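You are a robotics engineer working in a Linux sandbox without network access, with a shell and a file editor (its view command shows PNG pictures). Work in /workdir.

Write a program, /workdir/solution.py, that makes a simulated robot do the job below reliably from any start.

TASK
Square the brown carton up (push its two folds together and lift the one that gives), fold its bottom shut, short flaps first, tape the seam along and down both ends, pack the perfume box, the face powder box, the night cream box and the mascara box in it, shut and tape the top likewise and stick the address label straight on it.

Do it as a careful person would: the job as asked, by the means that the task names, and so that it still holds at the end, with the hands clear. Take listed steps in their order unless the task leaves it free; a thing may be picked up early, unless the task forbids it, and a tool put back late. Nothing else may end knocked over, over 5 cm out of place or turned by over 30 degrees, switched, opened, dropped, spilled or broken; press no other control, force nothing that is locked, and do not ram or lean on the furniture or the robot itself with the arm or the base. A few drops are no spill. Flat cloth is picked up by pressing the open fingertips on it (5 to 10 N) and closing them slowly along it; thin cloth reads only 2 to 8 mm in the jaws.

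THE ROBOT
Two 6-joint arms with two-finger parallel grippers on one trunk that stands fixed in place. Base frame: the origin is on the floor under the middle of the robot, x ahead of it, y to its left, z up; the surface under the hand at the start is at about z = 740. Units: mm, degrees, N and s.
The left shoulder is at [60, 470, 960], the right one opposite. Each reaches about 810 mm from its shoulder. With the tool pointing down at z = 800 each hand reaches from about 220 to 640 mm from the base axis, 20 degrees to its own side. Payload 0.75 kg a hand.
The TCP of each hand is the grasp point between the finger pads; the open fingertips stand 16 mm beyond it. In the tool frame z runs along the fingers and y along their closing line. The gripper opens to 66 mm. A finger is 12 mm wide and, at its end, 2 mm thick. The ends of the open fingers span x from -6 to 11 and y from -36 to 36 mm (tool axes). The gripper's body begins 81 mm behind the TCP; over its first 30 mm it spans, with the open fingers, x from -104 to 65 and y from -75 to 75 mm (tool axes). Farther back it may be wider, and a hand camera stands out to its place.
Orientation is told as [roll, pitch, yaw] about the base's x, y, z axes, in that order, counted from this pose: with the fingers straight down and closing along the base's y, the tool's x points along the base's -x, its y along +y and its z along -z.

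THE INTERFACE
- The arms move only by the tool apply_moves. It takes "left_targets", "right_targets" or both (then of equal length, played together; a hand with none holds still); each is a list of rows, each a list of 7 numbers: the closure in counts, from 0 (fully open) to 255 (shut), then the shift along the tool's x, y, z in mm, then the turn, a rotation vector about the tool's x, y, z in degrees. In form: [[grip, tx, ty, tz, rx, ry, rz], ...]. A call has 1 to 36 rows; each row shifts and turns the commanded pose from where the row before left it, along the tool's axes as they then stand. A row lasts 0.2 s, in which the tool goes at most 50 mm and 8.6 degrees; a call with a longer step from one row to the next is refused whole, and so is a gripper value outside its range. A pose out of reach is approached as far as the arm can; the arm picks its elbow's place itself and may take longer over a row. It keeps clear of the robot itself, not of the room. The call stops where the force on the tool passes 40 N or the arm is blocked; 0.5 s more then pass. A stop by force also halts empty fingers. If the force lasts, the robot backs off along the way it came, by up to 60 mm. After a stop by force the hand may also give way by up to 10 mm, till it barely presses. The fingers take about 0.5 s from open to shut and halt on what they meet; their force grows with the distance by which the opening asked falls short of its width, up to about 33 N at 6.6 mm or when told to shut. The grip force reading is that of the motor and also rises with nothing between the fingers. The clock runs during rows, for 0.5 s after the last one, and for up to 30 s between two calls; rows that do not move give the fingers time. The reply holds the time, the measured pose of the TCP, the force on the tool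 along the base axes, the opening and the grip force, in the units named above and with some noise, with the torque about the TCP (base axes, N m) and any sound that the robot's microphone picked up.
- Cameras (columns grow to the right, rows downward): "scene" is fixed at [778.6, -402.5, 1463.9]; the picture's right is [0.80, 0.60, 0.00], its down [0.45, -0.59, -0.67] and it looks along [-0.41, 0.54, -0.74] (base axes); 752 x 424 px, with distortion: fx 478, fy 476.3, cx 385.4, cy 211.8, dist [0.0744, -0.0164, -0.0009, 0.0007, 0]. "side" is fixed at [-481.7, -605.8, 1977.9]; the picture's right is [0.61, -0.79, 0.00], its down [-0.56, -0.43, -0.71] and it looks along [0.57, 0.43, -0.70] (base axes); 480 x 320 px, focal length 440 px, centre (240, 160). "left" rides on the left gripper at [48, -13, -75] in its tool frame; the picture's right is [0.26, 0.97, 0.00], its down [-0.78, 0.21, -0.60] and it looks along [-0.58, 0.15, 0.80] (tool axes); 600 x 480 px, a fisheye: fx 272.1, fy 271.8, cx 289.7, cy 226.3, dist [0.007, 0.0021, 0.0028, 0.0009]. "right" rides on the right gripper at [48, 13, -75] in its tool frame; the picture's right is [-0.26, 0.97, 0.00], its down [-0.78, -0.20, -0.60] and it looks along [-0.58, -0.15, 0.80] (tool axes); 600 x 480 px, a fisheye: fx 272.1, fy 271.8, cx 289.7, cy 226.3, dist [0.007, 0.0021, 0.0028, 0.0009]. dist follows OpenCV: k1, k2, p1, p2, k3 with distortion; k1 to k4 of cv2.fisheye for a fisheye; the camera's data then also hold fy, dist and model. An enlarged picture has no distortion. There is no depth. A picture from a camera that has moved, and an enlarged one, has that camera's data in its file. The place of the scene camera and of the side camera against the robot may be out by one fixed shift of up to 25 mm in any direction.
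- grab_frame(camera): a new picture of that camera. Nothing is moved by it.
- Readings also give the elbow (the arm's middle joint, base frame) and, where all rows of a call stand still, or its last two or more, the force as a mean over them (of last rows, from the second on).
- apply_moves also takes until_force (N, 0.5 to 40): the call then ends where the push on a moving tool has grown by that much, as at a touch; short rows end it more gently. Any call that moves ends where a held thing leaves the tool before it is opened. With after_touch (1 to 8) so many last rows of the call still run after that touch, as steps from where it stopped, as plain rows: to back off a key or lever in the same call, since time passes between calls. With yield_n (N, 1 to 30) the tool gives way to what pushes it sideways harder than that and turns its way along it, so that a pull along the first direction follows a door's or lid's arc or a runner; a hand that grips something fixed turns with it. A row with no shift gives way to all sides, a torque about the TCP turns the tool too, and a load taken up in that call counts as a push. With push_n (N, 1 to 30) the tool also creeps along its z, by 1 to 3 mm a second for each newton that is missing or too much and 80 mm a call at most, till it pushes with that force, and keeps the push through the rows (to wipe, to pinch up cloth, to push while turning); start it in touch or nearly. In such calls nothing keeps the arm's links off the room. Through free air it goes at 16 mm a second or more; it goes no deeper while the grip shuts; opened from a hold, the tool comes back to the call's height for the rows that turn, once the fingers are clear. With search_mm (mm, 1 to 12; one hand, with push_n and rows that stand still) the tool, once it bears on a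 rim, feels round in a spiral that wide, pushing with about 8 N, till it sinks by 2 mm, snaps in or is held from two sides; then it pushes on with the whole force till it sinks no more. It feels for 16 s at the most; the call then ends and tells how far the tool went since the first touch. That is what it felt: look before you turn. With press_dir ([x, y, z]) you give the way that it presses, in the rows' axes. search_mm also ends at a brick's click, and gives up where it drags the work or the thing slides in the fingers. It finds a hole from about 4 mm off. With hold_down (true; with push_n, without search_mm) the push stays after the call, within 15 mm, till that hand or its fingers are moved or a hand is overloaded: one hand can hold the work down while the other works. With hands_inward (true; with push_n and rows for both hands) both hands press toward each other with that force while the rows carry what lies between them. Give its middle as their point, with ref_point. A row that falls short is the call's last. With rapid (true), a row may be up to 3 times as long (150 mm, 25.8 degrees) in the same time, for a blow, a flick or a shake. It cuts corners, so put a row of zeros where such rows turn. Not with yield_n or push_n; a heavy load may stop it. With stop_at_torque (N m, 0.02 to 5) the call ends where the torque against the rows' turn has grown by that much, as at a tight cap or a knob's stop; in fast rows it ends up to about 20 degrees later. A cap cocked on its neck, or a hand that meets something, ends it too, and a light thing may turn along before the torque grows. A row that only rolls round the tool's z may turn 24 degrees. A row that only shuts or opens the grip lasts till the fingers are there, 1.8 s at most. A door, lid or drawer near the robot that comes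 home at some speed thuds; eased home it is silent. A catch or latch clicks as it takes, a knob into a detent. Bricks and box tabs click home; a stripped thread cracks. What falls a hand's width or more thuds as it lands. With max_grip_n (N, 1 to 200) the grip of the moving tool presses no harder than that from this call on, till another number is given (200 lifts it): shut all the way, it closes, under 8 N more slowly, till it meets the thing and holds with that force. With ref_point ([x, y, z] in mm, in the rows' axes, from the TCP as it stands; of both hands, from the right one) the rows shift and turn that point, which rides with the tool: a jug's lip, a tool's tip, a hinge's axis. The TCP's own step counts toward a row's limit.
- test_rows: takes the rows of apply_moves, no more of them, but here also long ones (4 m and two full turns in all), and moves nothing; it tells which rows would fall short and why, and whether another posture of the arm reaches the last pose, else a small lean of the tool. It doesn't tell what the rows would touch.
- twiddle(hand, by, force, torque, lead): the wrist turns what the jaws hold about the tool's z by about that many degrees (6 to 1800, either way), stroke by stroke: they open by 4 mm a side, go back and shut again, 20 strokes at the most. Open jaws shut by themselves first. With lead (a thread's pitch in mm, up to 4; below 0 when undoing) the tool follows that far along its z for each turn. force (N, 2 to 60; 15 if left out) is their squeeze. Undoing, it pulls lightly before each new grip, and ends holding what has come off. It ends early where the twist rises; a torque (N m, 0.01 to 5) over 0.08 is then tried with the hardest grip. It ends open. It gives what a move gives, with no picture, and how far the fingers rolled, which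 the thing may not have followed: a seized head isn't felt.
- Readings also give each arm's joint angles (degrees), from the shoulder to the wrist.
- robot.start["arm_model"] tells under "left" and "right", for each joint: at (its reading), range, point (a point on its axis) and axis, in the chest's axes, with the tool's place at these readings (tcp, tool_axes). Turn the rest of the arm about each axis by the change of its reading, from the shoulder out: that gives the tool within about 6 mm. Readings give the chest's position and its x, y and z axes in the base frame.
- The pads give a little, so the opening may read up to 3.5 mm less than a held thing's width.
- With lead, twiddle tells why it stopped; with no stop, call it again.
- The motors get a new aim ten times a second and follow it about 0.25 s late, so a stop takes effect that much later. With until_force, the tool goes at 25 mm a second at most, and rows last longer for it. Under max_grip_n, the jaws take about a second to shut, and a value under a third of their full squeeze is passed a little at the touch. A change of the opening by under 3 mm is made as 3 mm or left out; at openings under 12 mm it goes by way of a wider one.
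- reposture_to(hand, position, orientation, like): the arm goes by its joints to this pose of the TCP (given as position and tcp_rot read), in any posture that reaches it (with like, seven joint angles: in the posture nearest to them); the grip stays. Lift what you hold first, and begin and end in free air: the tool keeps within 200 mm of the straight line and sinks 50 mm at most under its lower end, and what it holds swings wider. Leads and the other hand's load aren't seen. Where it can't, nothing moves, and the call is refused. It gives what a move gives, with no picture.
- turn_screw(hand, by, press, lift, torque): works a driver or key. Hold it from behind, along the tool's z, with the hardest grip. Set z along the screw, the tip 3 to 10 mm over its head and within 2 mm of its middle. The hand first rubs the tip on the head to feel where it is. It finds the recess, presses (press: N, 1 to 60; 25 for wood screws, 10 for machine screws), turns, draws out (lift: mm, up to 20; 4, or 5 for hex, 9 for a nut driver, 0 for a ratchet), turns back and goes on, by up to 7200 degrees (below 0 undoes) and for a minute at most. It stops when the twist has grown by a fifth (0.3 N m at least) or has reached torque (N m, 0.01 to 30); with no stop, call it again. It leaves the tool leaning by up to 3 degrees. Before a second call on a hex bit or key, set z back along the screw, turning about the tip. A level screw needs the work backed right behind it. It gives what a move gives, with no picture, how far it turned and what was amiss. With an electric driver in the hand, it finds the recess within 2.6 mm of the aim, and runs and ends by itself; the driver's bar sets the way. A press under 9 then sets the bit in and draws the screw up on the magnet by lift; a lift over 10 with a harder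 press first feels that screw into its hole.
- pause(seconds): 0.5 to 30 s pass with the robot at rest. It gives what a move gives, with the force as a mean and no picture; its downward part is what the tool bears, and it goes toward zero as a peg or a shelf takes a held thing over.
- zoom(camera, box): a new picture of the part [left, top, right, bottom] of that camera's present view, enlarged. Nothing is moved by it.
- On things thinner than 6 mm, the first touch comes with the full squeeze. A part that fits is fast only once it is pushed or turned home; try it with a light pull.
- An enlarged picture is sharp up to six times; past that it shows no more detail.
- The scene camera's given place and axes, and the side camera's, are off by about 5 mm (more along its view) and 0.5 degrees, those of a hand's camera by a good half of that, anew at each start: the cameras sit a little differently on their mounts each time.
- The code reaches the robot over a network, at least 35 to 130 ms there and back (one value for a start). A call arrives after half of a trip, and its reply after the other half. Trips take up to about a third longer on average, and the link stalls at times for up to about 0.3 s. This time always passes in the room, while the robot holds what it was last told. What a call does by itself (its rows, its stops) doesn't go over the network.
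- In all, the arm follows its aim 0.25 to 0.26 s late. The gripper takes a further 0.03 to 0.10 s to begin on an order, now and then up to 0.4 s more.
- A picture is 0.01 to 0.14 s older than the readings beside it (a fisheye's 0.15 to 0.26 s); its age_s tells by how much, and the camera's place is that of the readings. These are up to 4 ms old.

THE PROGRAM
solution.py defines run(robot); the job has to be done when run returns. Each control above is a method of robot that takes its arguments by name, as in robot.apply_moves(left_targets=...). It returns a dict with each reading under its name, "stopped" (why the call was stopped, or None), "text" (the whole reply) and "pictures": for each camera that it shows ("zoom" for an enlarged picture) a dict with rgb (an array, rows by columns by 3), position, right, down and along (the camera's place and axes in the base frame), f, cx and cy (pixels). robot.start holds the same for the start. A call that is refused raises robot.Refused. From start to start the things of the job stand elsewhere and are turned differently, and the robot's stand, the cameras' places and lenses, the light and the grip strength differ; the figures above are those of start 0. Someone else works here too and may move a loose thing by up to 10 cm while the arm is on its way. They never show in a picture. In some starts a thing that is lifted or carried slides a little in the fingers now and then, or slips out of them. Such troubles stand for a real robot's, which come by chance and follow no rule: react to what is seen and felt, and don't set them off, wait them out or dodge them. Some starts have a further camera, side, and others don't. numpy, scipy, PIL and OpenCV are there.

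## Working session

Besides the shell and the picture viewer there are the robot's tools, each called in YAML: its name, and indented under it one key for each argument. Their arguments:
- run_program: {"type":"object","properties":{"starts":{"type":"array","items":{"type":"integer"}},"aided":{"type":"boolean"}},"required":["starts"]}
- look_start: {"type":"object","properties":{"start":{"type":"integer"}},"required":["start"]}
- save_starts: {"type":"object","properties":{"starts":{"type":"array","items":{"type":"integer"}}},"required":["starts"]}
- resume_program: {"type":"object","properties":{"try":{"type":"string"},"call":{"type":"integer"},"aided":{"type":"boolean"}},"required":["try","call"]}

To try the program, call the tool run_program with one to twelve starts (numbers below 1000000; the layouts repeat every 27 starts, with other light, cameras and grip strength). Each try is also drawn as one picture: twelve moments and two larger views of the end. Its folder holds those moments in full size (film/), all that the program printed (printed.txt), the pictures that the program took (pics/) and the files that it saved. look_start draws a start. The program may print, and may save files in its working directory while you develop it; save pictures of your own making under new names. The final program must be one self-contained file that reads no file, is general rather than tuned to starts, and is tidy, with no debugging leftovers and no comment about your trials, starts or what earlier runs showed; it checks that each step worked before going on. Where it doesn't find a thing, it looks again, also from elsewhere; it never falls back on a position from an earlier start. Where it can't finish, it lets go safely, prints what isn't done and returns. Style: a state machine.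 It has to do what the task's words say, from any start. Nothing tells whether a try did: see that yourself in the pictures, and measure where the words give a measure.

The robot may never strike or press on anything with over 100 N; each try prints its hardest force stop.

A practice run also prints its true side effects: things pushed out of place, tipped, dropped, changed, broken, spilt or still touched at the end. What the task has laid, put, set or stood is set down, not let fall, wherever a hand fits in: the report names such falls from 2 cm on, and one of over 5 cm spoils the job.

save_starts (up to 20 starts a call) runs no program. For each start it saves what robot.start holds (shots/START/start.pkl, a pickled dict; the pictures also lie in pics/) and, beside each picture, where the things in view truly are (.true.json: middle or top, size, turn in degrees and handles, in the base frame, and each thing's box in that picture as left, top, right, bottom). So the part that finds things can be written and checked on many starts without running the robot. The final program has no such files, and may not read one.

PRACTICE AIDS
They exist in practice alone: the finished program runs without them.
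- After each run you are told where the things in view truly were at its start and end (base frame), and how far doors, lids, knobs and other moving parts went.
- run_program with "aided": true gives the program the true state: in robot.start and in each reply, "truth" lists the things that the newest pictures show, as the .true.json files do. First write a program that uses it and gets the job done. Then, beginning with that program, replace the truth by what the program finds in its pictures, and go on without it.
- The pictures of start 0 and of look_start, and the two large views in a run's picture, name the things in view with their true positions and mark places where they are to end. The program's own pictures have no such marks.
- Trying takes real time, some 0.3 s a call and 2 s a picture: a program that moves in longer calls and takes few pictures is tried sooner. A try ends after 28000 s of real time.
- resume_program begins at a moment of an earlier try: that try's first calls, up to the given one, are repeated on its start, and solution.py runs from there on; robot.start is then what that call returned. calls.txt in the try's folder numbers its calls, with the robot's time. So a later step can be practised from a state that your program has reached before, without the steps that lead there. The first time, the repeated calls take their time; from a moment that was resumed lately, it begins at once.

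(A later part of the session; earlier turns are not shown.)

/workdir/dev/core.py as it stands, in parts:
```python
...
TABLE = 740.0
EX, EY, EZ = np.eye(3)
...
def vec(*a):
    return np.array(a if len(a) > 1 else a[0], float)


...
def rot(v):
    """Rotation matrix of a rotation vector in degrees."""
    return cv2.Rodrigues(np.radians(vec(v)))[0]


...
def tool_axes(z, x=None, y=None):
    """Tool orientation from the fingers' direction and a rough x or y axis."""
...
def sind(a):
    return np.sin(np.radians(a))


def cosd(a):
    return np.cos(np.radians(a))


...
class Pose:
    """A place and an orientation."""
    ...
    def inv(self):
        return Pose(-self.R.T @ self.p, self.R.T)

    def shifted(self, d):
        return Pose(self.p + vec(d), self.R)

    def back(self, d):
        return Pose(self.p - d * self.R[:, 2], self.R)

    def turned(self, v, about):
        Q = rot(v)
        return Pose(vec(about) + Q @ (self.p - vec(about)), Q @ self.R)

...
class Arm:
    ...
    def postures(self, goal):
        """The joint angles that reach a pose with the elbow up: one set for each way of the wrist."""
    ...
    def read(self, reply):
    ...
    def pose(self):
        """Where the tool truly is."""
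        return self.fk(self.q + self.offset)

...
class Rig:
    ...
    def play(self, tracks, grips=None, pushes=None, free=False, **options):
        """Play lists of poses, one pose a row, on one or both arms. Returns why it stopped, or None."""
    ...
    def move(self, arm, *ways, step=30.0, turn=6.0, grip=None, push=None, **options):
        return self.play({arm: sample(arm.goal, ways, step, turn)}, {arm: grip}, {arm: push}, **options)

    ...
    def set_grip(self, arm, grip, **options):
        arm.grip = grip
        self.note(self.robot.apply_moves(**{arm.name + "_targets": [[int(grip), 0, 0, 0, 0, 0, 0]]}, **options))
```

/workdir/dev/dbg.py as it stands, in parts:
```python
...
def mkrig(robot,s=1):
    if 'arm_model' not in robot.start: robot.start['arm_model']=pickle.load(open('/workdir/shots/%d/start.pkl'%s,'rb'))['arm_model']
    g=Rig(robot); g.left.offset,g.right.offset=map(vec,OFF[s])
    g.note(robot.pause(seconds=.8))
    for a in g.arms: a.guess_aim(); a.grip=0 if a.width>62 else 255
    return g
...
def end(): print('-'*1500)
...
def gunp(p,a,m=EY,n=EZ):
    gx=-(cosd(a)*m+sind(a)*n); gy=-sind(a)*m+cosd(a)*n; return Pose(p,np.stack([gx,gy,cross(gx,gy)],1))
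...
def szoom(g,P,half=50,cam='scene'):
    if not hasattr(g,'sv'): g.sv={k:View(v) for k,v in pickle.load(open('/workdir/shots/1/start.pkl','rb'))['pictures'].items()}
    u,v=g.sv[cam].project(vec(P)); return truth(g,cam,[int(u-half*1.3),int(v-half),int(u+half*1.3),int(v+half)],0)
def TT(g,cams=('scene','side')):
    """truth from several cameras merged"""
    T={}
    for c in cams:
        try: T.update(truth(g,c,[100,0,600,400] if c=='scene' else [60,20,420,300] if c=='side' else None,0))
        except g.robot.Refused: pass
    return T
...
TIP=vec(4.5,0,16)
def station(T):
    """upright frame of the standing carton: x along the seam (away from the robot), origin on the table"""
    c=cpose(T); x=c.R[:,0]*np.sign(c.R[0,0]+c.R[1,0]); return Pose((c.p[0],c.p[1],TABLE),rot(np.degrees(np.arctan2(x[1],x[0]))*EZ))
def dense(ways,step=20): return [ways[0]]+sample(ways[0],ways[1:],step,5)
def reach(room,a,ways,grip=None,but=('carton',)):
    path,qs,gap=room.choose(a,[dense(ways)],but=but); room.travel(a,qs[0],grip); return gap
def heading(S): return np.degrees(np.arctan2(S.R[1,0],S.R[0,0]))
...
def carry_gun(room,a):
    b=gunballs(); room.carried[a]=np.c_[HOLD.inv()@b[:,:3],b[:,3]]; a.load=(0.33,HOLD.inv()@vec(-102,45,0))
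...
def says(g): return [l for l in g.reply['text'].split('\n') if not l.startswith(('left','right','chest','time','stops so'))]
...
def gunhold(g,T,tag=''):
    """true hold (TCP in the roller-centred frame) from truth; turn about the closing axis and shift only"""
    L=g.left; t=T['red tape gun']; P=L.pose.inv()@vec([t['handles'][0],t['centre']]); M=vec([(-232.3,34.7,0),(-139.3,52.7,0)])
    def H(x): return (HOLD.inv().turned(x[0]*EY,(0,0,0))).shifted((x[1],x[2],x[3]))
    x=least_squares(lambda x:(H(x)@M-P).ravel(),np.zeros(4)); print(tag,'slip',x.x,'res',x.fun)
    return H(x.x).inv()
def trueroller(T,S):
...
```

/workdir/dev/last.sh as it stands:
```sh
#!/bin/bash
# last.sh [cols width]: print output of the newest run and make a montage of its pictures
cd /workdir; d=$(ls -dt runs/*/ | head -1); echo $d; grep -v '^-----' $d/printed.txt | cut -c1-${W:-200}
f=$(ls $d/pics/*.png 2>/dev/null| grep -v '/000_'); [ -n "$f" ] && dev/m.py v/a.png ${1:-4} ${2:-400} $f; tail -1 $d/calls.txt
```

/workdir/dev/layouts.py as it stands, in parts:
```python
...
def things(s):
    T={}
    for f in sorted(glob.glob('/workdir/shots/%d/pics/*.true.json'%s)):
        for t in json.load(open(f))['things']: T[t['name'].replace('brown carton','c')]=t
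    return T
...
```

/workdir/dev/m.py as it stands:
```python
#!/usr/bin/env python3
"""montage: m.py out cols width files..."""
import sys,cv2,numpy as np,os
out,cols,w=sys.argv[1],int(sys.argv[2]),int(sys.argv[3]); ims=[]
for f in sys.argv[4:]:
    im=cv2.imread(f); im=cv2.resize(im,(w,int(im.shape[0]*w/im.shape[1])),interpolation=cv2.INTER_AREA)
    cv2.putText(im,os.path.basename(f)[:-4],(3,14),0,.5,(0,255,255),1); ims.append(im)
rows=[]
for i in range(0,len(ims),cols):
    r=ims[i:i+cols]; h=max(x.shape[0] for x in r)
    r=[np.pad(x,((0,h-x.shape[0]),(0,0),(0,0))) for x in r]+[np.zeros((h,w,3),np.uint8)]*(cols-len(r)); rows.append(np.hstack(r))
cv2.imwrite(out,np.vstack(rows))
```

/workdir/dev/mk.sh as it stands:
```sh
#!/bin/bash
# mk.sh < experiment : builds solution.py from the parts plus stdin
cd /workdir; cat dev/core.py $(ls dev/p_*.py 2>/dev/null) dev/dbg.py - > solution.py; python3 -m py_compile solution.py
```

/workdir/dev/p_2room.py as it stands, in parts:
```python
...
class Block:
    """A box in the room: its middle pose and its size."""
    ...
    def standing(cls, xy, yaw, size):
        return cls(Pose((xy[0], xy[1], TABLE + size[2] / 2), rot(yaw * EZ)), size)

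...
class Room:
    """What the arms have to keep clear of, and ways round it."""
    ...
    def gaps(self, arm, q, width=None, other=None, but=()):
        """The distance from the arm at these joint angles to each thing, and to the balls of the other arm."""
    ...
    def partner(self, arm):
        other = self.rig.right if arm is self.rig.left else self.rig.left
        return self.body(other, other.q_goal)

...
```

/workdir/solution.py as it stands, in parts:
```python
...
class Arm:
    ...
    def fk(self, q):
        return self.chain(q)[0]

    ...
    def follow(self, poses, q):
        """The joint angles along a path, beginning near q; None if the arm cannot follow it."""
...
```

View /workdir/v/a.png

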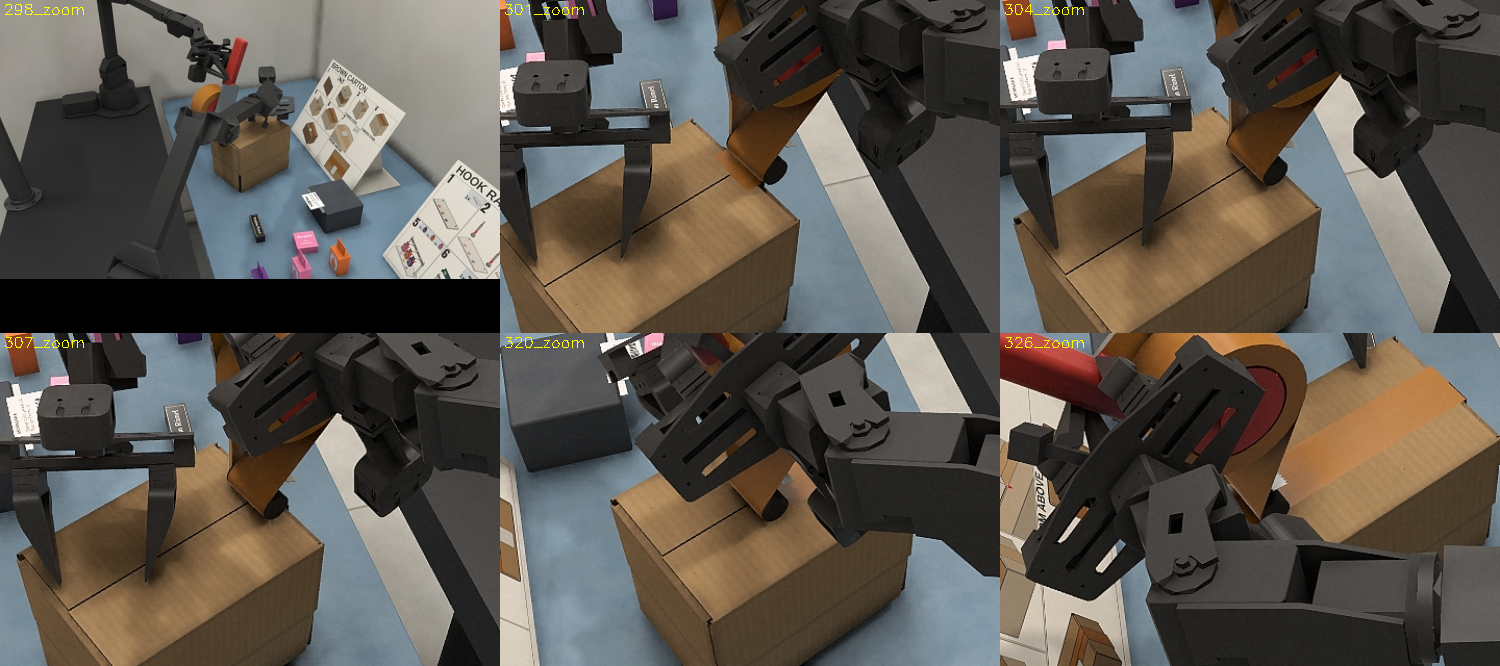

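```bash
cd /workdir && cat dev/off.py dev/layouts.py | head -70; cat runs/040_start1/calls.txt | tail -42 | tr '\n' ';'; python3 - <<'E'
import sys; sys.path.insert(0,'dev')
from layouts import things
for s in range(27):
    T=things(s); g=T.get('red tape gun')
    print(s, g and (g['centre'],g['yaw'],g.get('handles')), [k for k in T if 'carton' not in k][:0])
E
```

```text
import pickle,sys
exec(open('/workdir/dev/core.py').read())
np.set_printoptions(precision=1,suppress=True,linewidth=200)
Pose.__repr__=lambda s:'%s z%s y%s'%(s.p.round(1),(s.R[:,2]*100).round(),(s.R[:,1]*100).round())
S=pickle.load(open('/workdir/shots/1/start.pkl','rb'))
L,R=Arm('left',S),Arm('right',S)
import glob
for f in sorted(glob.glob('/workdir/dev/p_*.py')): exec(open(f).read())
import json,glob,numpy as np,cv2
def things(s):
    T={}
    for f in sorted(glob.glob('/workdir/shots/%d/pics/*.true.json'%s)):
        for t in json.load(open(f))['things']: T[t['name'].replace('brown carton','c')]=t
    return T
if __name__=='__main__':
    exec(open('/workdir/dev/off.py').read())
    tiles=[]
    for s in range(27):
        T=things(s); S_=pickle.load(open('/workdir/shots/%d/start.pkl'%s,'rb')); v=View(S_['pictures']['scene'])
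        k=2.6; ys,xs=np.meshgrid(np.arange(600,-500,-k),np.arange(850,130,-k))
        im=v.pick(v.rgb,v.project(np.stack([xs,ys,0*xs+745],-1))).copy()
        P=lambda x,y:(int((600-y)/k),int((850-x)/k))
        for n,t in T.items():
            if 'size' in t and 'centre' in t:
                c=t['centre'];a=np.radians(t['yaw']);u=np.array([np.cos(a),np.sin(a)]);w=np.array([-u[1],u[0]])
                pts=[P(*(np.array(c[:2])+i*u*t['size'][0]/2+j*w*t['size'][1]/2)) for i,j in((1,1),(1,-1),(-1,-1),(-1,1))]
                cv2.polylines(im,[np.array(pts)],True,(255,0,0),1)
        for x in (300,400,500,600): cv2.line(im,P(x,600),P(x,580),(0,0,0),1)
        cv2.drawMarker(im,P(450,60),(0,0,0),0,10)
        cv2.putText(im,str(s),(3,16),0,.6,(255,255,0),2); tiles.append(im[...,::-1])
    tiles.append(0*tiles[0])
    cv2.imwrite('/workdir/v/layouts.png',np.vstack([np.hstack(tiles[i:i+4]) for i in range(0,28,4)]))
188 319.1 s zoom;189 321.2 s apply_moves;190 324.0 s apply_moves;191 327.0 s apply_moves;192 329.1 s apply_moves;193 330.7 s apply_moves;194 334.4 s apply_moves;195 335.4 s apply_moves;196 337.6 s apply_moves;197 337.7 s zoom;198 339.9 s apply_moves;199 340.0 s zoom;200 342.2 s apply_moves;201 342.3 s zoom;202 344.5 s apply_moves;203 344.8 s zoom;204 347.4 s apply_moves;205 347.5 s zoom;206 347.6 s zoom;207 349.6 s apply_moves;208 352.9 s apply_moves;209 353.0 s zoom;210 354.2 s apply_moves;211 354.3 s zoom;212 354.4 s zoom;213 356.5 s apply_moves;214 359.9 s apply_moves;215 360.9 s apply_moves;216 362.7 s apply_moves;217 363.9 s apply_moves;218 367.6 s apply_moves;219 370.4 s apply_moves;220 372.3 s apply_moves;221 374.8 s apply_moves;222 377.2 s apply_moves;223 379.4 s apply_moves;224 383.4 s apply_moves;225 386.6 s apply_moves;226 388.2 s apply_moves;227 389.0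 s apply_moves;228 389.1 s zoom;229 389.2 s zoom;0 None []
1 None []
2 None []
3 ([491.0, 488.0, 769.0], 3.0, [[399.0, 466.0, 769.0]]) []
4 None []
5 None []
6 ([507.0, 484.0, 769.0], 6.0, [[416.0, 457.0, 769.0]]) []
7 None []
8 None []
9 ([563.0, 508.0, 769.0], 1.0, [[470.0, 489.0, 769.0]]) []
10 None []
11 None []
12 ([424.0, 410.0, 769.0], 0.0, [[330.0, 393.0, 769.0]]) []
13 ([488.0, 508.0, 769.0], 1.0, [[394.0, 489.0, 769.0]]) []
14 None []
15 None []
16 None []
17 ([524.0, 410.0, 769.0], 0.0, [[430.0, 393.0, 769.0]]) []
18 None []
19 None []
20 None []
21 None []
22 ([445.0, 544.0, 769.0], 5.0, [[354.0, 520.0, 769.0]]) []
23 None []
24 None []
25 None []
26 None []
```

View /workdir/v/layouts.png

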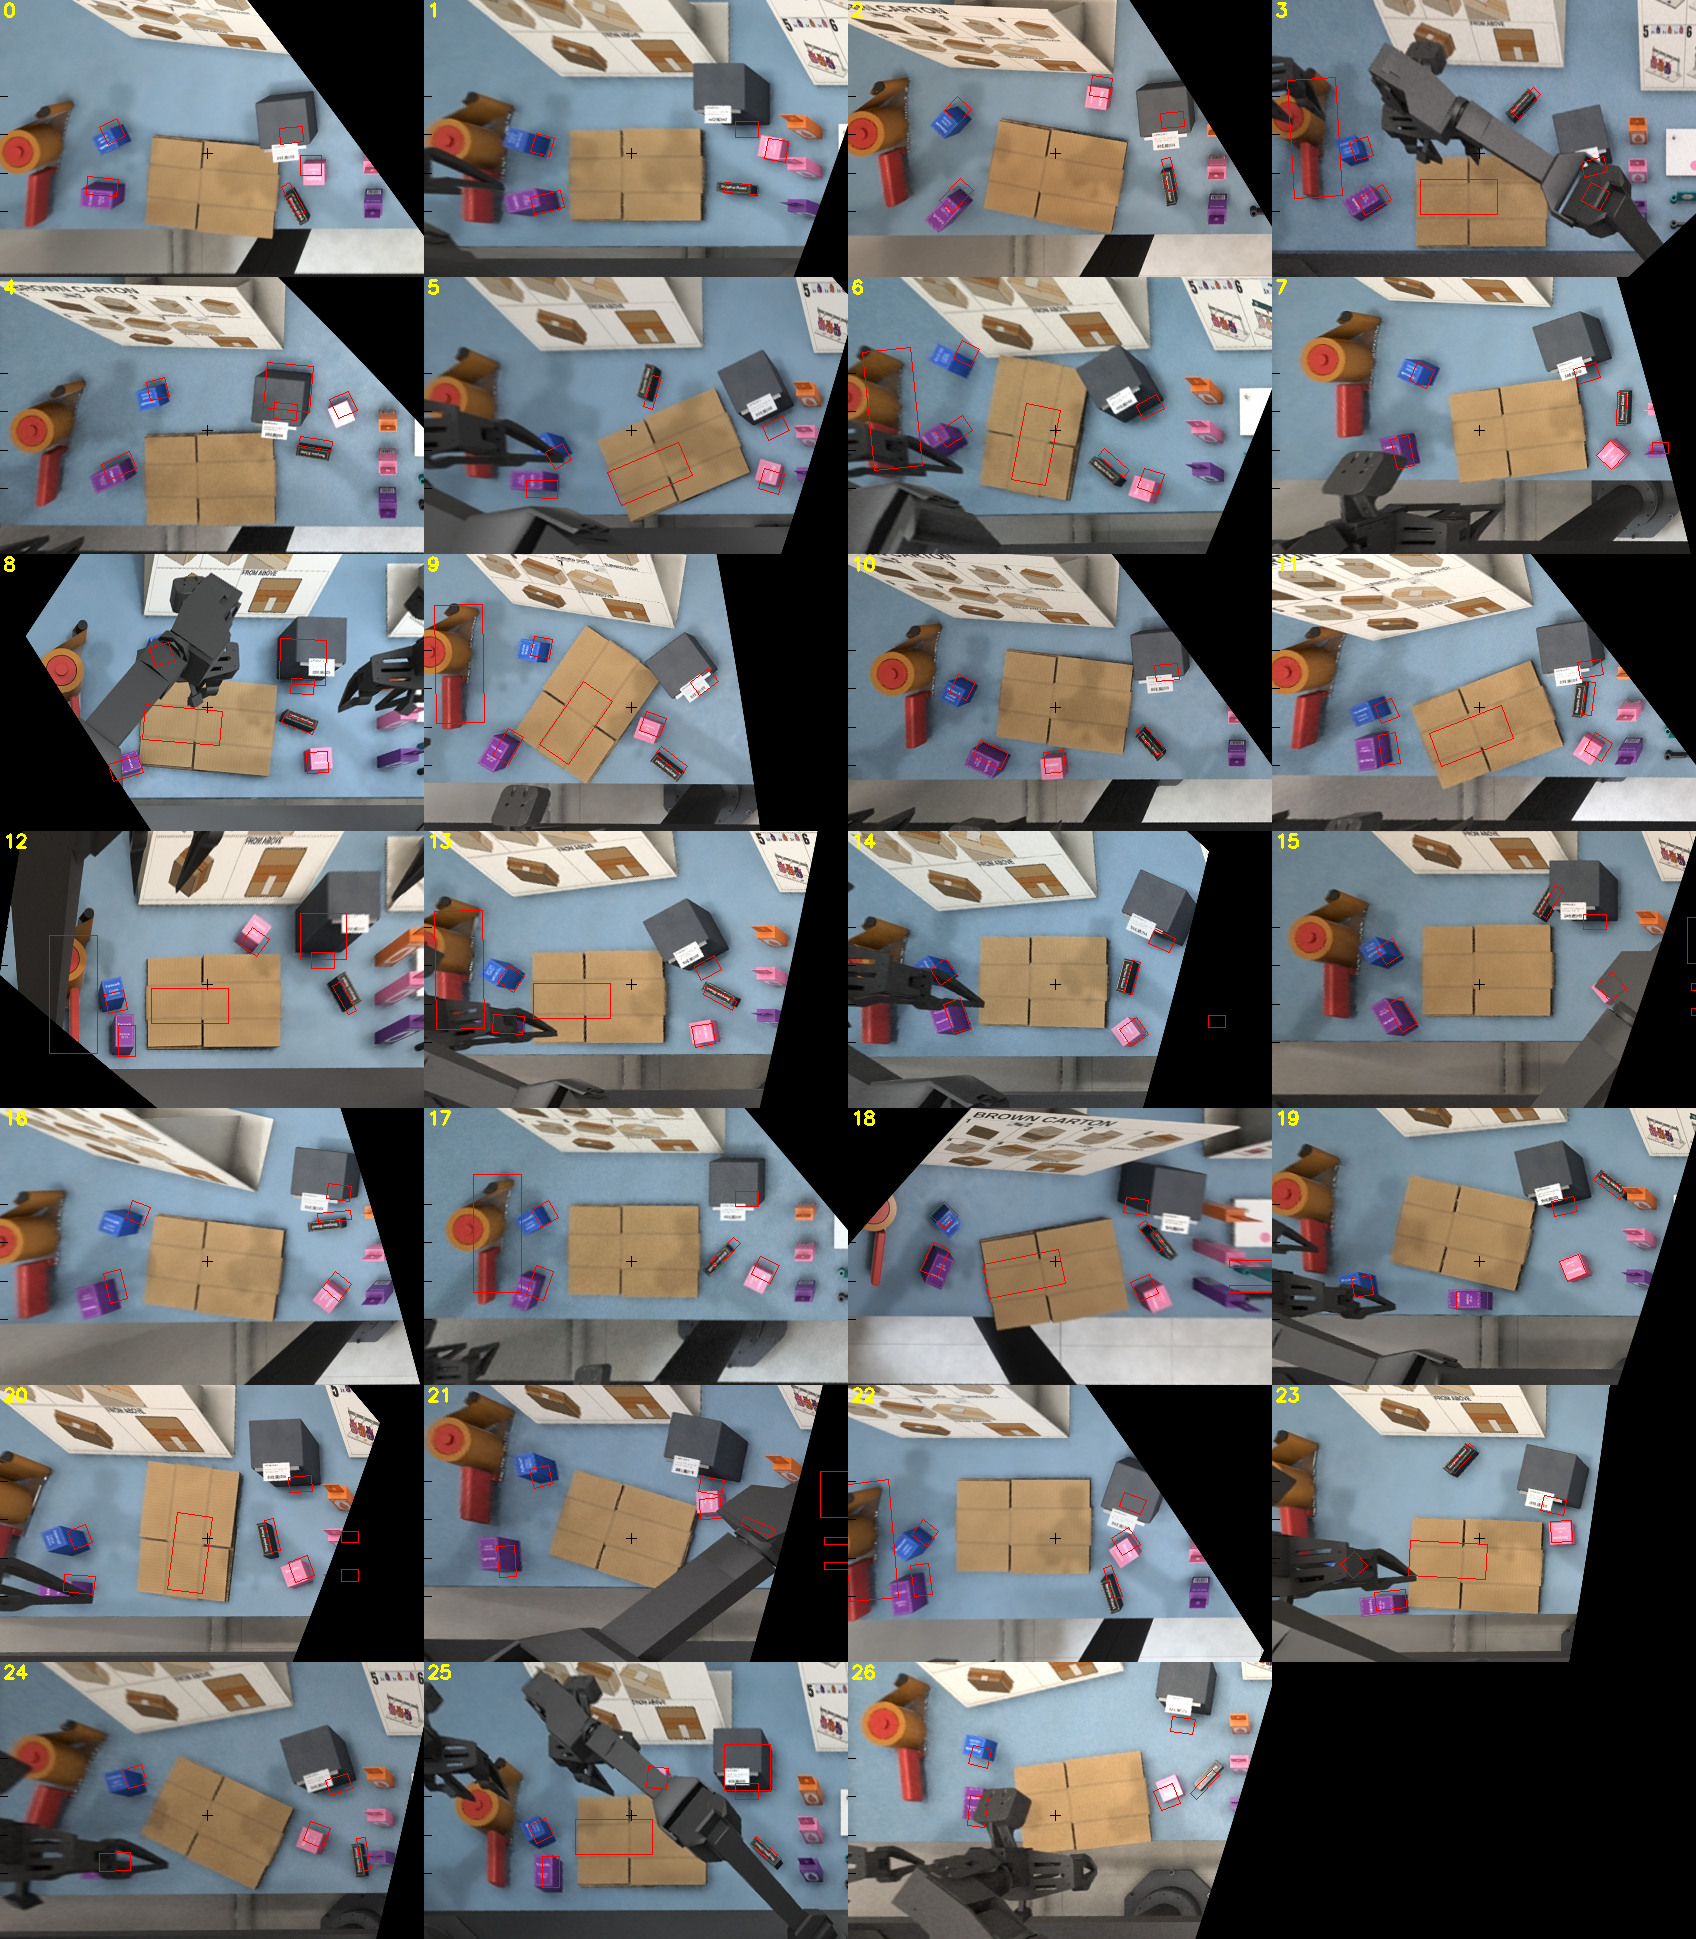

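```bash
cd /workdir && cat >> dev/dbg.py <<'E'
GRIP=Pose((42,0,-7),tool_axes((0,0,-1),x=(-1,0,0)))
def take_gun2(g,room,H):
    global HOLD
    L=g.left; G=H@GRIP; HOLD=Pose((232.3,-34.7,0)).inv()@GRIP
    reach(room,L,[G.back(100),G],0); g.move(L,G.back(50),free=True)
    g.move(L,G,step=10); g.set_grip(L,255); N=H@vec(120,80.5,-26)
    g.play({L:[G.turned(-H.R[:,0]*a,N) for a in np.linspace(0,55,14)[1:]]}); carry_gun(room,L)
    up=G.turned(-H.R[:,0]*90,N); up=up.turned(up.R[:,2]*-50*1,up.p)
    if (up@HOLD.inv().p)[2]>up.p[2]: up=up.turned(up.R[:,2]*100,up.p)
    g.move(L,Pose(G.p+(0,0,260),up.R),step=15,turn=4)
E
dev/mk.sh <<'E'
def run(robot):
    global HOLD
    g=mkrig(robot); L,R=g.arms; room=Room(g)
    T=TT(g); S=station(T); room.blocks['carton']=Block.standing(S.p,heading(S),(208,148,170))
    take_gun2(g,room,Pose((331,392,769))); print(L.q,L.width)
    W=lambda s,z,a: S@gunp((s,0,z),a,EX)@HOLD
    g.move(L,W(-160,210,125),W(-140,112,125),step=20,turn=4); g.move(L,L.goal,free=True); print(L.q,room.gaps(L,L.q_goal,None,room.partner(L)))
    HOLD=gunhold(g,TT(g),'start'); carry_gun(room,L); RC=HOLD.inv().p
    def rep(t,pic=0):
        T=TT(g,('scene',)); 
        print(t,'read',S.inv()@(L.pose@RC),'true',trueroller(T,S),'F',S.R.T@L.force,'w',L.width,'c',S.inv()@station(T).p,last)
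        if pic: T=szoom(g,L.pose@RC,55,'scene')
    def to(s,z,a,f=(0,0),step=4,pic=0):
        nonlocal last
        g.move(L,W(s,z,a),step=step,turn=3,push=(S.R@(f[0],0,f[1]),RC)); last=says(g); rep((s,z,a),pic)
    last=0
    to(-130,110,125); to(-113,110,125,(3,0)); to(-113,125,125,(3,1)); to(-113,160,120,(3,2),pic=1); to(-114,186,110,(0,3)); to(-92,184,105,(2,1)); to(-88,178,105,(1,-3)); to(-55,178,95,(1,-3))
    P2=S@Pose((-20,-56,166),tool_axes((0,sind(45),-cosd(45)),x=-EZ))@Pose(-TIP)
    g.move(R,R.pose.shifted((0,0,15)),step=5)
    g.move(R,P2.shifted((0,0,15)),step=15); g.move(R,P2,P2,step=5,push=((0,0,-12),TIP)); print(room.gaps(R,R.q+R.offset,None,room.partner(R)))
    to(30,178,75,(1,-3),5); to(104,178,40,(1.5,-3),5); to(114,174,36,(1,-1)); to(116,160,33,(-2,-1)); to(115,135,32,(-3,-1)); to(115,108,32,(-3,-1),pic=1)
    for a in (42,50,56,62,70): to(115,108,a,(-3,-1),pic=a in(56,70))
    to(150,108,70,pic=1); to(150,215,70,step=10,pic=1)
    end()
E
```

```text
(no output)
```

resume_program:
  try: "040_start1"
  call: 212
  aided: true

```text
start 1: the program crashed; ended at 372 s after 10 calls; force stops 0; side effects: pc carton back bottom is still touched; pc carton front bottom is still touched; pc gun is still touched; picture: runs/052_start1/film.png
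truly, at the start (base frame, mm): perfume box middle [323.0, 280.0, 757.0], turned 13.0 degrees; brown carton inside top [355.0, 105.0, 813.0], turned -90.0 degrees; face powder box middle [459.0, -317.0, 752.0], turned -10.0 degrees; night cream box middle [473.0, 291.0, 758.0], turned 164.0 degrees; mascara box middle [359.0, -225.0, 751.0], turned 175.0 degrees; address label middle [513.0, -240.0, 815.0], turned -90.0 degrees; brown carton left bottom flap middle [318.0, 135.0, 748.0], turned to 0.0 degrees (shut 90.0, open 0.0); brown carton front bottom flap middle [314.0, 105.0, 742.0], turned to 0.0 degrees (shut 90.0, open 0.0); brown carton left wall middle [395.0, 135.0, 748.0], turned to 2.0 degrees (shut 90.0, open 0.0); brown carton back bottom flap middle [314.0, -35.0, 751.0], turned to 0.0 degrees (shut 90.0, open 0.0); brown carton right bottom flap middle [318.0, -65.0, 744.0], turned to -0.0 degrees (shut 90.0, open 0.0); brown carton left top flap middle [472.0, 135.0, 748.0], turned to 0.0 degrees (shut 90.0, open 0.0); brown carton front top flap middle [476.0, 105.0, 742.0], turned to 0.0 degrees (shut 90.0, open 0.0); brown carton back wall middle [395.0, -35.0, 751.0], turned to 178.0 degrees (shut 90.0, open 0.0); brown carton right wall middle [395.0, -65.0, 744.0], turned to 2.0 degrees (shut 90.0, open 0.0); brown carton back top flap middle [476.0, -35.0, 751.0], turned to 0.0 degrees (shut 90.0, open 0.0)
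truly, at the end (base frame, mm): brown carton middle [403.0, 109.0, 856.0], turned -158.0 degrees; perfume box middle [323.0, 280.0, 757.0], turned 13.0 degrees; brown carton inside top [430.0, 42.0, 896.0], turned -158.0 degrees; face powder box middle [459.0, -317.0, 752.0], turned -10.0 degrees; night cream box middle [472.0, 292.0, 758.0], turned 163.0 degrees; mascara box middle [359.0, -225.0, 751.0], turned 175.0 degrees; address label middle [513.0, -240.0, 815.0], turned -90.0 degrees; brown carton left bottom flap middle [491.0, 66.0, 898.0], turned to 90.0 degrees (shut 90.0, open 0.0); brown carton back bottom flap middle [442.0, 8.0, 902.0], turned to 90.3 degrees (shut 90.0, open 0.0); brown carton front bottom flap middle [417.0, 76.0, 902.0], turned to 90.3 degrees (shut 90.0, open 0.0); brown carton left wall middle [524.0, 79.0, 856.0], turned to 89.4 degrees (shut 90.0, open 0.0); red tape gun middle [392.0, 394.0, 966.0], turned -13.0 degrees; brown carton back wall middle [455.0, -25.0, 856.0], turned to 90.6 degrees (shut 90.0, open 0.0); brown carton right bottom flap middle [368.0, 17.0, 898.0], turned to 90.0 degrees (shut 90.0, open 0.0); brown carton left top flap middle [525.0, 79.0, 779.0], turned to -1.2 degrees (shut 90.0, open 0.0); brown carton back top flap middle [455.0, -25.0, 775.0], turned to 1.1 degrees (shut 90.0, open 0.0)
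truly, parts that move: brown carton left bottom flap turns from 90 (shut) to 0 (open) degrees: 0 at the start, 0 to 125.4 on the way, 90 at the end; brown carton front bottom flap turns from 90 (shut) to 0 (open) degrees: 0 at the start, 0 to 90.3 on the way, 90.3 at the end; brown carton left wall turns from 90 (shut) to 0 (open) degrees: 2 at the start, 2 to 135 on the way, 89.4 at the end; brown carton back bottom flap turns from 90 (shut) to 0 (open) degrees: 0 at the start, -0.9 to 90.3 on the way, 90.3 at the end; brown carton right bottom flap turns from 90 (shut) to 0 (open) degrees: -0 at the start, -0 to 119.8 on the way, 90 at the end; brown carton left top flap turns from 90 (shut) to 0 (open) degrees: 0 at the start, -1.3 to 0 on the way, -1.2 at the end; brown carton front top flap turns from 90 (shut) to 0 (open) degrees: 0 at the start, -1.9 to 4.1 on the way, 4.1 at the end; brown carton back wall turns from 90 (shut) to 0 (open) degrees: 178 at the start, 45 to 178 on the way, 90.6 at the end
[-22.1  13.9 122.4  75.  105.4  -2.8] 21.8
Traceback (most recent call last):
  File "solution.py", line 694, in run
    g.move(L,W(-160,210,125),W(-140,112,125),step=20,turn=4); g.move(L,L.goal,free=True); print(L.q,room.gaps(L,L.q_goal,None,room.partner(L)))
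    ~~~~~~^^^^^^^^^^^^^^^^^^^^^^^^^^^^^^^^^^^^^^^^^^^^^^^^^^
  File "solution.py", line 305, in move
    return self.play({arm: sample(arm.goal, ways, step, turn)}, {arm: grip}, {arm: push}, **options)
           ~~~~~~~~~^^^^^^^^^^^^^^^^^^^^^^^^^^^^^^^^^^^^^^^^^^^^^^^^^^^^^^^^^^^^^^^^^^^^^^^^^^^^^^^^
  File "solution.py", line 289, in play
    rows = {arm: arm.rows(padded(track), padded((grips or {}).get(arm)), padded((pushes or {}).get(arm)))
                 ~~~~~~~~^^^^^^^^^^^^^^^^^^^^^^^^^^^^^^^^^^^^^^^^^^^^^^^^^^^^^^^^^^^^^^^^^^^^^^^^^^^^^^^^
  File "solution.py", line 221, in rows
    raise Trouble("the %s arm does not reach %s" % (self.name, goal.p.round()))
<run_path>.Trouble: the left arm does not reach [ 197.   16. 1074.]
```

```bash
cd /workdir && cat > dev/t.py <<'E'
exec(open('/workdir/dev/off.py').read()); exec(open('/workdir/dev/dbg.py').read())
HOLD=Pose((232.3,-34.7,0)).inv()@GRIP
for c,h in (((430,41),22),((455,41),22),((455,20),30),((430,41),12)):
  S=Pose((*c,TABLE),rot(h*EZ)); print(c,h)
  for s,z,a in ((-160,210,125),(-140,210,110),(-140,112,125),(-140,112,110),(-140,112,100),(-116,190,110),(-116,190,100),(-55,178,95),(30,178,75),(104,178,40),(116,108,32),(150,108,70)):
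    P=S@gunp((s,0,z),a,EX)@HOLD; print('  ',s,z,a,P.p,P.back(200).p,L.postures(P)[:1])
E
python3 dev/t.py
```

```text
(430, 41) 22
   -160 210 125 [ 156.7  -77.  1086. ] [  81.8  108.5 1086. ] [array([  86.6,    9.5,  112.7, -147.8,   36.7,  -61.8])]
   -140 210 110 [ 212.2  -54.5 1117. ] [ 137.3  130.9 1117. ] [array([  77.2,    4.1,  113.2, -160.7,   28.7,  -37.1])]
   -140 112 125 [175.3 -69.5 988. ] [100.3 116.  988. ] [array([  83.5,   21.1,  119. , -160.1,   51.8,  -47.6])]
   -140 112 110 [ 212.2  -54.5 1019. ] [ 137.3  130.9 1019. ] [array([  77.2,   15.5,  120.1, -167.3,   46.2,  -28.9])]
   -140 112 100 [ 240.5  -43.1 1033.4] [ 165.6  142.3 1033.4] [array([  72.1,   13. ,  120.2, -174. ,   43.4,  -14.4])]
   -116 190 110 [ 234.5  -45.5 1097. ] [ 159.6  139.9 1097. ] [array([  73.2,    5.5,  115.8, -170. ,   31.7,  -28.5])]
   -116 190 100 [ 262.7  -34.1 1111.4] [ 187.8  151.3 1111.4] [array([ 68.2,   3.9, 114.7,   0.3, -28.6, 169.7])]
   -55 178 95 [ 334.2   -5.3 1104.6] [ 259.3  180.2 1104.6] [array([ 55.5,   5.9, 113.5, 155.7,  31.8,  16. ])]
   30 178 75 [ 475.    51.6 1110.8] [ 400.1  237.1 1110.8] [array([ 34.4,  15.6,  98.4, 121.5,  40.4,  66.2])]
   104 178 40 [ 643.5  119.7 1066.9] [ 568.6  305.2 1066.9] [array([ 18. ,  41.8,  63. , 102.1,  51.6, 121. ])]
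   116 108 32 [672.8 131.5 978.3] [597.8 317.  978.3] [array([ 15.9,  54.5,  56.4, 105.5,  55. , 122.2])]
   150 108 70 [ 601.8  102.9 1038.7] [ 526.9  288.3 1038.7] [array([ 21.3,  37. ,  77.6, 111.4,  51.4,  77.8])]
(455, 41) 22
   -160 210 125 [ 181.7  -77.  1086. ] [ 106.8  108.5 1086. ] [array([  82.6,    9.8,  112.2, -153.8,   34.9,  -57. ])]
   -140 210 110 [ 237.2  -54.5 1117. ] [ 162.3  130.9 1117. ] [array([  73.2,    5.2,  111.8, -168.6,   27.5,  -30.1])]
   -140 112 125 [200.3 -69.5 988. ] [125.3 116.  988. ] [array([  79.5,   21.6,  118.1, -165. ,   50.7,  -44.6])]
   -140 112 110 [ 237.2  -54.5 1019. ] [ 162.3  130.9 1019. ] [array([  73.2,   16.3,  118.6, -172.6,   45.2,  -25.2])]
   -140 112 100 [ 265.5  -43.1 1033.4] [ 190.6  142.3 1033.4] [array([ 68.3,  14.2, 118.3,   0.4, -42.5, 169.7])]
   -116 190 110 [ 259.5  -45.5 1097. ] [ 184.6  139.9 1097. ] [array([ 69.3,   6.8, 114. ,   2.6, -30.8, 157.8])]
   -116 190 100 [ 287.7  -34.1 1111.4] [ 212.8  151.3 1111.4] [array([ 64.4,   5.6, 112.5, 172.4,  28.3,  -3.3])]
   -55 178 95 [ 359.2   -5.3 1104.6] [ 284.3  180.2 1104.6] [array([ 52.3,   8.4, 110.2, 149.5,  32.3,  21.5])]
   30 178 75 [ 500.    51.6 1110.8] [ 425.1  237.1 1110.8] [array([ 32.6,  19.2,  92.9, 117.8,  41. ,  70. ])]
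   104 178 40 [ 668.5  119.7 1066.9] [ 593.6  305.2 1066.9] [array([ 17.2,  47.9,  51.7,  97.7,  51.5, 127.8])]
   116 108 32 [697.8 131.5 978.3] [622.8 317.  978.3] [array([ 15.2,  61.4,  42.5, 100.4,  54. , 130.7])]
   150 108 70 [ 626.8  102.9 1038.7] [ 551.9  288.3 1038.7] [array([ 20.3,  41.5,  69.2, 107.8,  51. ,  83. ])]
(455, 20) 30
   -160 210 125 [ 200.8 -134.9 1086. ] [ 100.8   38.4 1086. ] [array([  84.6,   21.2,   94.9, -133.9,   35.3,  -75.4])]
   -140 210 110 [ 252.7 -104.9 1117. ] [ 152.7   68.3 1117. ] [array([  77. ,   15.1,   97.8, -141.9,   28.3,  -54.7])]
   -140 112 125 [ 218.1 -124.9  988. ] [118.1  48.4 988. ] [array([  82.2,   30.2,  101.8, -148.7,   46.5,  -57.7])]
   -140 112 110 [ 252.7 -104.9 1019. ] [ 152.7   68.3 1019. ] [array([  77. ,   24.6,  104.4, -154.1,   42. ,  -39.9])]
   -140 112 100 [ 279.   -89.7 1033.4] [ 179.    83.5 1033.4] [array([  72.9,   21.7,  105.8, -159.4,   39.4,  -26.2])]
   -116 190 110 [ 273.4  -92.9 1097. ] [ 173.4   80.3 1097. ] [array([  73.8,   15.6,  101.3, -151.5,   30. ,  -45.1])]
   -116 190 100 [ 299.8  -77.7 1111.4] [ 199.8   95.5 1111.4] [array([  69.5,   13.4,  101.5, -158.3,   26.6,  -29.6])]
   -55 178 95 [ 366.6  -39.1 1104.6] [ 266.6  134.1 1104.6] []
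   30 178 75 [ 498.1   36.8 1110.8] [ 398.1  210.  1110.8] [array([ 37.6,  18. ,  94.7, 133.1,  31.5,  57.4])]
   104 178 40 [ 655.5  127.7 1066.9] [ 555.5  300.9 1066.9] [array([ 18.9,  39.3,  67.5, 108.4,  43.9, 115.3])]
   116 108 32 [682.8 143.4 978.3] [582.8 316.6 978.3] [array([ 16.4,  51.2,  63. , 113.3,  48.7, 114.9])]
   150 108 70 [ 616.5  105.2 1038.7] [ 516.5  278.4 1038.7] [array([ 22.8,  35.9,  79.6, 119.5,  44. ,  71.8])]
(430, 41) 12
   -160 210 125 [ 140.4  -27.7 1086. ] [  98.8  167.9 1086. ] [array([  82.7,    0. ,  125.4, -171.9,   35.7,  -41.6])]
   -140 210 110 [ 199.   -15.3 1117. ] [ 157.4  180.4 1117. ] [array([ 71.4,  -3.1, 122.2, 166.7,  29.7,  -8.4])]
   -140 112 125 [159.9 -23.6 988. ] [118.4 172.1 988. ] [array([ 78.9,  14.6, 130.9,   1.1, -55.4, 144.4])]
   -140 112 110 [ 199.   -15.3 1019. ] [ 157.4  180.4 1019. ] [array([ 71.4,   9.6, 129.5, 171.3,  49.4, -14.3])]
   -140 112 100 [ 228.8   -8.9 1033.4] [ 187.2  186.7 1033.4] [array([ 65.8,   8.1, 127.7, 163.3,  47. ,   1.6])]
   -116 190 110 [ 222.4  -10.3 1097. ] [ 180.8  185.4 1097. ] [array([ 67. ,  -0.4, 123.4, 160.4,  34.6,  -3.6])]
   -116 190 100 [ 252.2   -3.9 1111.4] [ 210.7  191.7 1111.4] [array([ 61.6,  -0.7, 120.5, 149.4,  33.7,  16.2])]
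   -55 178 95 [ 327.6   12.1 1104.6] [ 286.   207.7 1104.6] [array([ 49.3,   5. , 114.8, 132.2,  40.4,  35.1])]
   30 178 75 [ 476.2   43.7 1110.8] [ 434.6  239.3 1110.8] [array([ 31.6,  20.4,  91. , 109.2,  50. ,  76.6])]
   104 178 40 [ 654.    81.4 1066.9] [ 612.4  277.1 1066.9] [array([ 19.3,  57.4,  33.3,  90.4,  58.7, 139.1])]
   116 108 32 [684.8  88.  978.3] [643.2 283.6 978.3] []
   150 108 70 [ 609.9   72.1 1038.7] [ 568.4  267.7 1038.7] [array([ 21.7,  46.6,  59.7, 100.6,  57.8,  90.7])]
```

```bash
cd /workdir && python3 - <<'E'
s=open('solution.py').read(); r=s[s.index('def run(robot)'):]
r=r.replace("W(-160,210,125),W(-140,112,125)","W(-135,210,68),W(-135,112,68)")
r=r.replace("to(-130,110,125); to(-113,110,125,(3,0)); to(-113,125,125,(3,1)); to(-113,160,120,(3,2),pic=1); to(-114,186,110,(0,3)); to(-92,184,105,(2,1)); to(-88,178,105,(1,-3)); to(-55,178,95,(1,-3))",
"to(-128,110,68); to(-113,110,68,(3,0)); to(-113,125,68,(3,1)); to(-113,160,68,(3,2),pic=1); to(-114,186,72,(0,3)); to(-92,184,80,(2,1)); to(-88,178,82,(1,-3)); to(-55,178,90,(1,-3))")
open('/tmp/r.py','w').write(r)
E
dev/mk.sh < /tmp/r.py; cat > dev/t.py <<'E'
exec(open('/workdir/dev/off.py').read()); exec(open('/workdir/dev/dbg.py').read())
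HOLD=Pose((232.3,-34.7,0)).inv()@GRIP
S=Pose((430,42,TABLE),rot(22*EZ)); W=lambda s,z,a: S@gunp((s,0,z),a,EX)@HOLD
q=vec(-22.1,13.9,122.4,75.,105.4,-2.8)
ws=[L.fk(q)]+[W(*k) for k in ((-135,210,68),(-135,112,68),(-113,160,68),(-114,186,72),(-92,184,80),(-55,178,90),(30,178,75),(104,178,40),(115,108,32),(150,108,70))]
qs=L.follow(dense(ws),q); print(qs[::5])
E
python3 dev/t.py
```

```text
[[-22.1  13.9 122.4  75.  105.4  -2.8]
 [ -6.1   3.9 131.8  91.9  92.6  15.5]
 [ 14.3  -3.  134.  110.   73.9  32.4]
 [ 35.   -3.8 127.6 127.3  51.8  44.5]
 [ 51.2   1.6 113.3 143.6  30.7  51.4]
 [ 53.8  10.9 116.5 157.4  39.7  39.7]
 [ 51.5   7.  112.3 148.9  33.3  46.7]
 [ 52.8   6.2 112.4 150.5  32.1  25.6]
 [ 39.   12.2 103.6 128.2  38.1  55.7]
 [ 28.5  22.2  90.9 115.5  44.8  81.6]
 [ 20.5  35.4  73.  106.2  50.1 108.7]
 [ 16.7  48.9  60.3 104.8  53.8 120.7]
 [ 17.7  47.2  66.1 108.3  54.1 104.3]
 [ 21.2  37.   77.7 111.4  51.6  77.7]]
```

resume_program:
  try: "052_start1"
  call: 222
  aided: true

```text
start 1: the program crashed; ended at 399 s after 16 calls; force stops 2, the hardest at 55 N; side effects: pc carton back bottom is still touched; pc carton front bottom is still touched; picture: runs/053_start1/film.png
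truly, at the start (base frame, mm): perfume box middle [323.0, 280.0, 757.0], turned 13.0 degrees; brown carton inside top [355.0, 105.0, 813.0], turned -90.0 degrees; face powder box middle [459.0, -317.0, 752.0], turned -10.0 degrees; night cream box middle [473.0, 291.0, 758.0], turned 164.0 degrees; mascara box middle [359.0, -225.0, 751.0], turned 175.0 degrees; address label middle [513.0, -240.0, 815.0], turned -90.0 degrees; brown carton left bottom flap middle [318.0, 135.0, 748.0], turned to 0.0 degrees (shut 90.0, open 0.0); brown carton front bottom flap middle [314.0, 105.0, 742.0], turned to 0.0 degrees (shut 90.0, open 0.0); brown carton left wall middle [395.0, 135.0, 748.0], turned to 2.0 degrees (shut 90.0, open 0.0); brown carton back bottom flap middle [314.0, -35.0, 751.0], turned to 0.0 degrees (shut 90.0, open 0.0); brown carton right bottom flap middle [318.0, -65.0, 744.0], turned to -0.0 degrees (shut 90.0, open 0.0); brown carton left top flap middle [472.0, 135.0, 748.0], turned to 0.0 degrees (shut 90.0, open 0.0); brown carton front top flap middle [476.0, 105.0, 742.0], turned to 0.0 degrees (shut 90.0, open 0.0); brown carton back wall middle [395.0, -35.0, 751.0], turned to 178.0 degrees (shut 90.0, open 0.0); brown carton right wall middle [395.0, -65.0, 744.0], turned to 2.0 degrees (shut 90.0, open 0.0); brown carton back top flap middle [476.0, -35.0, 751.0], turned to 0.0 degrees (shut 90.0, open 0.0)
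truly, at the end (base frame, mm): brown carton middle [406.0, 110.0, 856.0], turned -158.0 degrees; perfume box middle [318.0, 280.0, 757.0], turned 22.0 degrees; brown carton inside top [433.0, 44.0, 896.0], turned -158.0 degrees; face powder box middle [459.0, -317.0, 752.0], turned -10.0 degrees; night cream box middle [479.0, 278.0, 758.0], turned 162.0 degrees; mascara box middle [359.0, -225.0, 751.0], turned 175.0 degrees; address label middle [513.0, -240.0, 815.0], turned -90.0 degrees; brown carton left bottom flap middle [494.0, 69.0, 899.0], turned to 89.3 degrees (shut 90.0, open 0.0); brown carton back bottom flap middle [446.0, 9.0, 907.0], turned to 82.2 degrees (shut 90.0, open 0.0); brown carton front bottom flap middle [419.0, 77.0, 906.0], turned to 84.0 degrees (shut 90.0, open 0.0); brown carton left wall middle [527.0, 82.0, 856.0], turned to 89.5 degrees (shut 90.0, open 0.0); brown carton back wall middle [459.0, -23.0, 856.0], turned to 90.5 degrees (shut 90.0, open 0.0); brown carton right bottom flap middle [371.0, 18.0, 899.0], turned to 89.2 degrees (shut 90.0, open 0.0); brown carton left top flap middle [528.0, 82.0, 779.0], turned to -1.2 degrees (shut 90.0, open 0.0); brown carton right wall middle [338.0, 5.0, 856.0], turned to 89.5 degrees (shut 90.0, open 0.0); brown carton back top flap middle [459.0, -23.0, 775.0], turned to 0.6 degrees (shut 90.0, open 0.0)
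truly, parts that move: brown carton left bottom flap turns from 90 (shut) to 0 (open) degrees: 0 at the start, 0 to 90 on the way, 89.3 at the end; brown carton front bottom flap turns from 90 (shut) to 0 (open) degrees: 0 at the start, 0 to 90.3 on the way, 84 at the end; brown carton left wall turns from 90 (shut) to 0 (open) degrees: 2 at the start, 2 to 89.5 on the way, 89.5 at the end; brown carton back bottom flap turns from 90 (shut) to 0 (open) degrees: 0 at the start, 0 to 90.3 on the way, 82.2 at the end; brown carton right bottom flap turns from 90 (shut) to 0 (open) degrees: -0 at the start, -0 to 90 on the way, 89.2 at the end; brown carton left top flap turns from 90 (shut) to 0 (open) degrees: 0 at the start, -1.2 to 0 on the way, -1.2 at the end; brown carton front top flap turns from 90 (shut) to 0 (open) degrees: 0 at the start, 0 to 0 on the way, 0 at the end; brown carton back wall turns from 90 (shut) to 0 (open) degrees: 178 at the start, 90.5 to 178 on the way, 90.5 at the end
[-20.4  15.2 120.   70.  101.   -8.3] 0.0
[ 53.1  14.8 118.3 158.7  43.4  34.1] {'table': np.float64(98.99902789609337), 'deck': np.float64(98.31506755790359), 'carton': np.float64(18.000264372858766), 'other arm': np.float64(35.554983569457036)}
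Traceback (most recent call last):
  File "solution.py", line 695, in run
    HOLD=gunhold(g,TT(g),'start'); carry_gun(room,L); RC=HOLD.inv().p
  File "solution.py", line 666, in gunhold
    L=g.left; t=T['red tape gun']; P=L.pose.inv()@vec([t['handles'][0],t['centre']]); M=vec([(-232.3,34.7,0),(-139.3,52.7,0)])
                ~^^^^^^^^^^^^^^^^
KeyError: 'red tape gun'
```

```bash
cd /workdir && tail -3 runs/052_start1/calls.txt; dev/last.sh 4 400 >/tmp/o; cat /tmp/o
```

```text
220 364.7 s apply_moves
221 368.0 s apply_moves
222 371.8 s apply_moves
runs/053_start1/
[-20.4  15.2 120.   70.  101.   -8.3] 0.0
[ 53.1  14.8 118.3 158.7  43.4  34.1] {'table': np.float64(98.99902789609337), 'deck': np.float64(98.31506755790359), 'carton': np.float64(18.000264372858766), 'other arm': np.float64(35.5549835694570
Traceback (most recent call last):
  File "solution.py", line 695, in run
    HOLD=gunhold(g,TT(g),'start'); carry_gun(room,L); RC=HOLD.inv().p
  File "solution.py", line 666, in gunhold
    L=g.left; t=T['red tape gun']; P=L.pose.inv()@vec([t['handles'][0],t['centre']]); M=vec([(-232.3,34.7,0),(-139.3,52.7,0)])
                ~^^^^^^^^^^^^^^^^
KeyError: 'red tape gun'
238 398.9 s zoom
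```

```bash
cd /workdir && sed -i 's/    take_gun2(g,room,Pose((331,392,769))); print(L.q,L.width)/    HOLD=Pose((232.3,-34.7,0)).inv()@GRIP; carry_gun(room,L); L.guess_aim()/' /tmp/r.py && dev/mk.sh < /tmp/r.py
```

```text
(no output)
```

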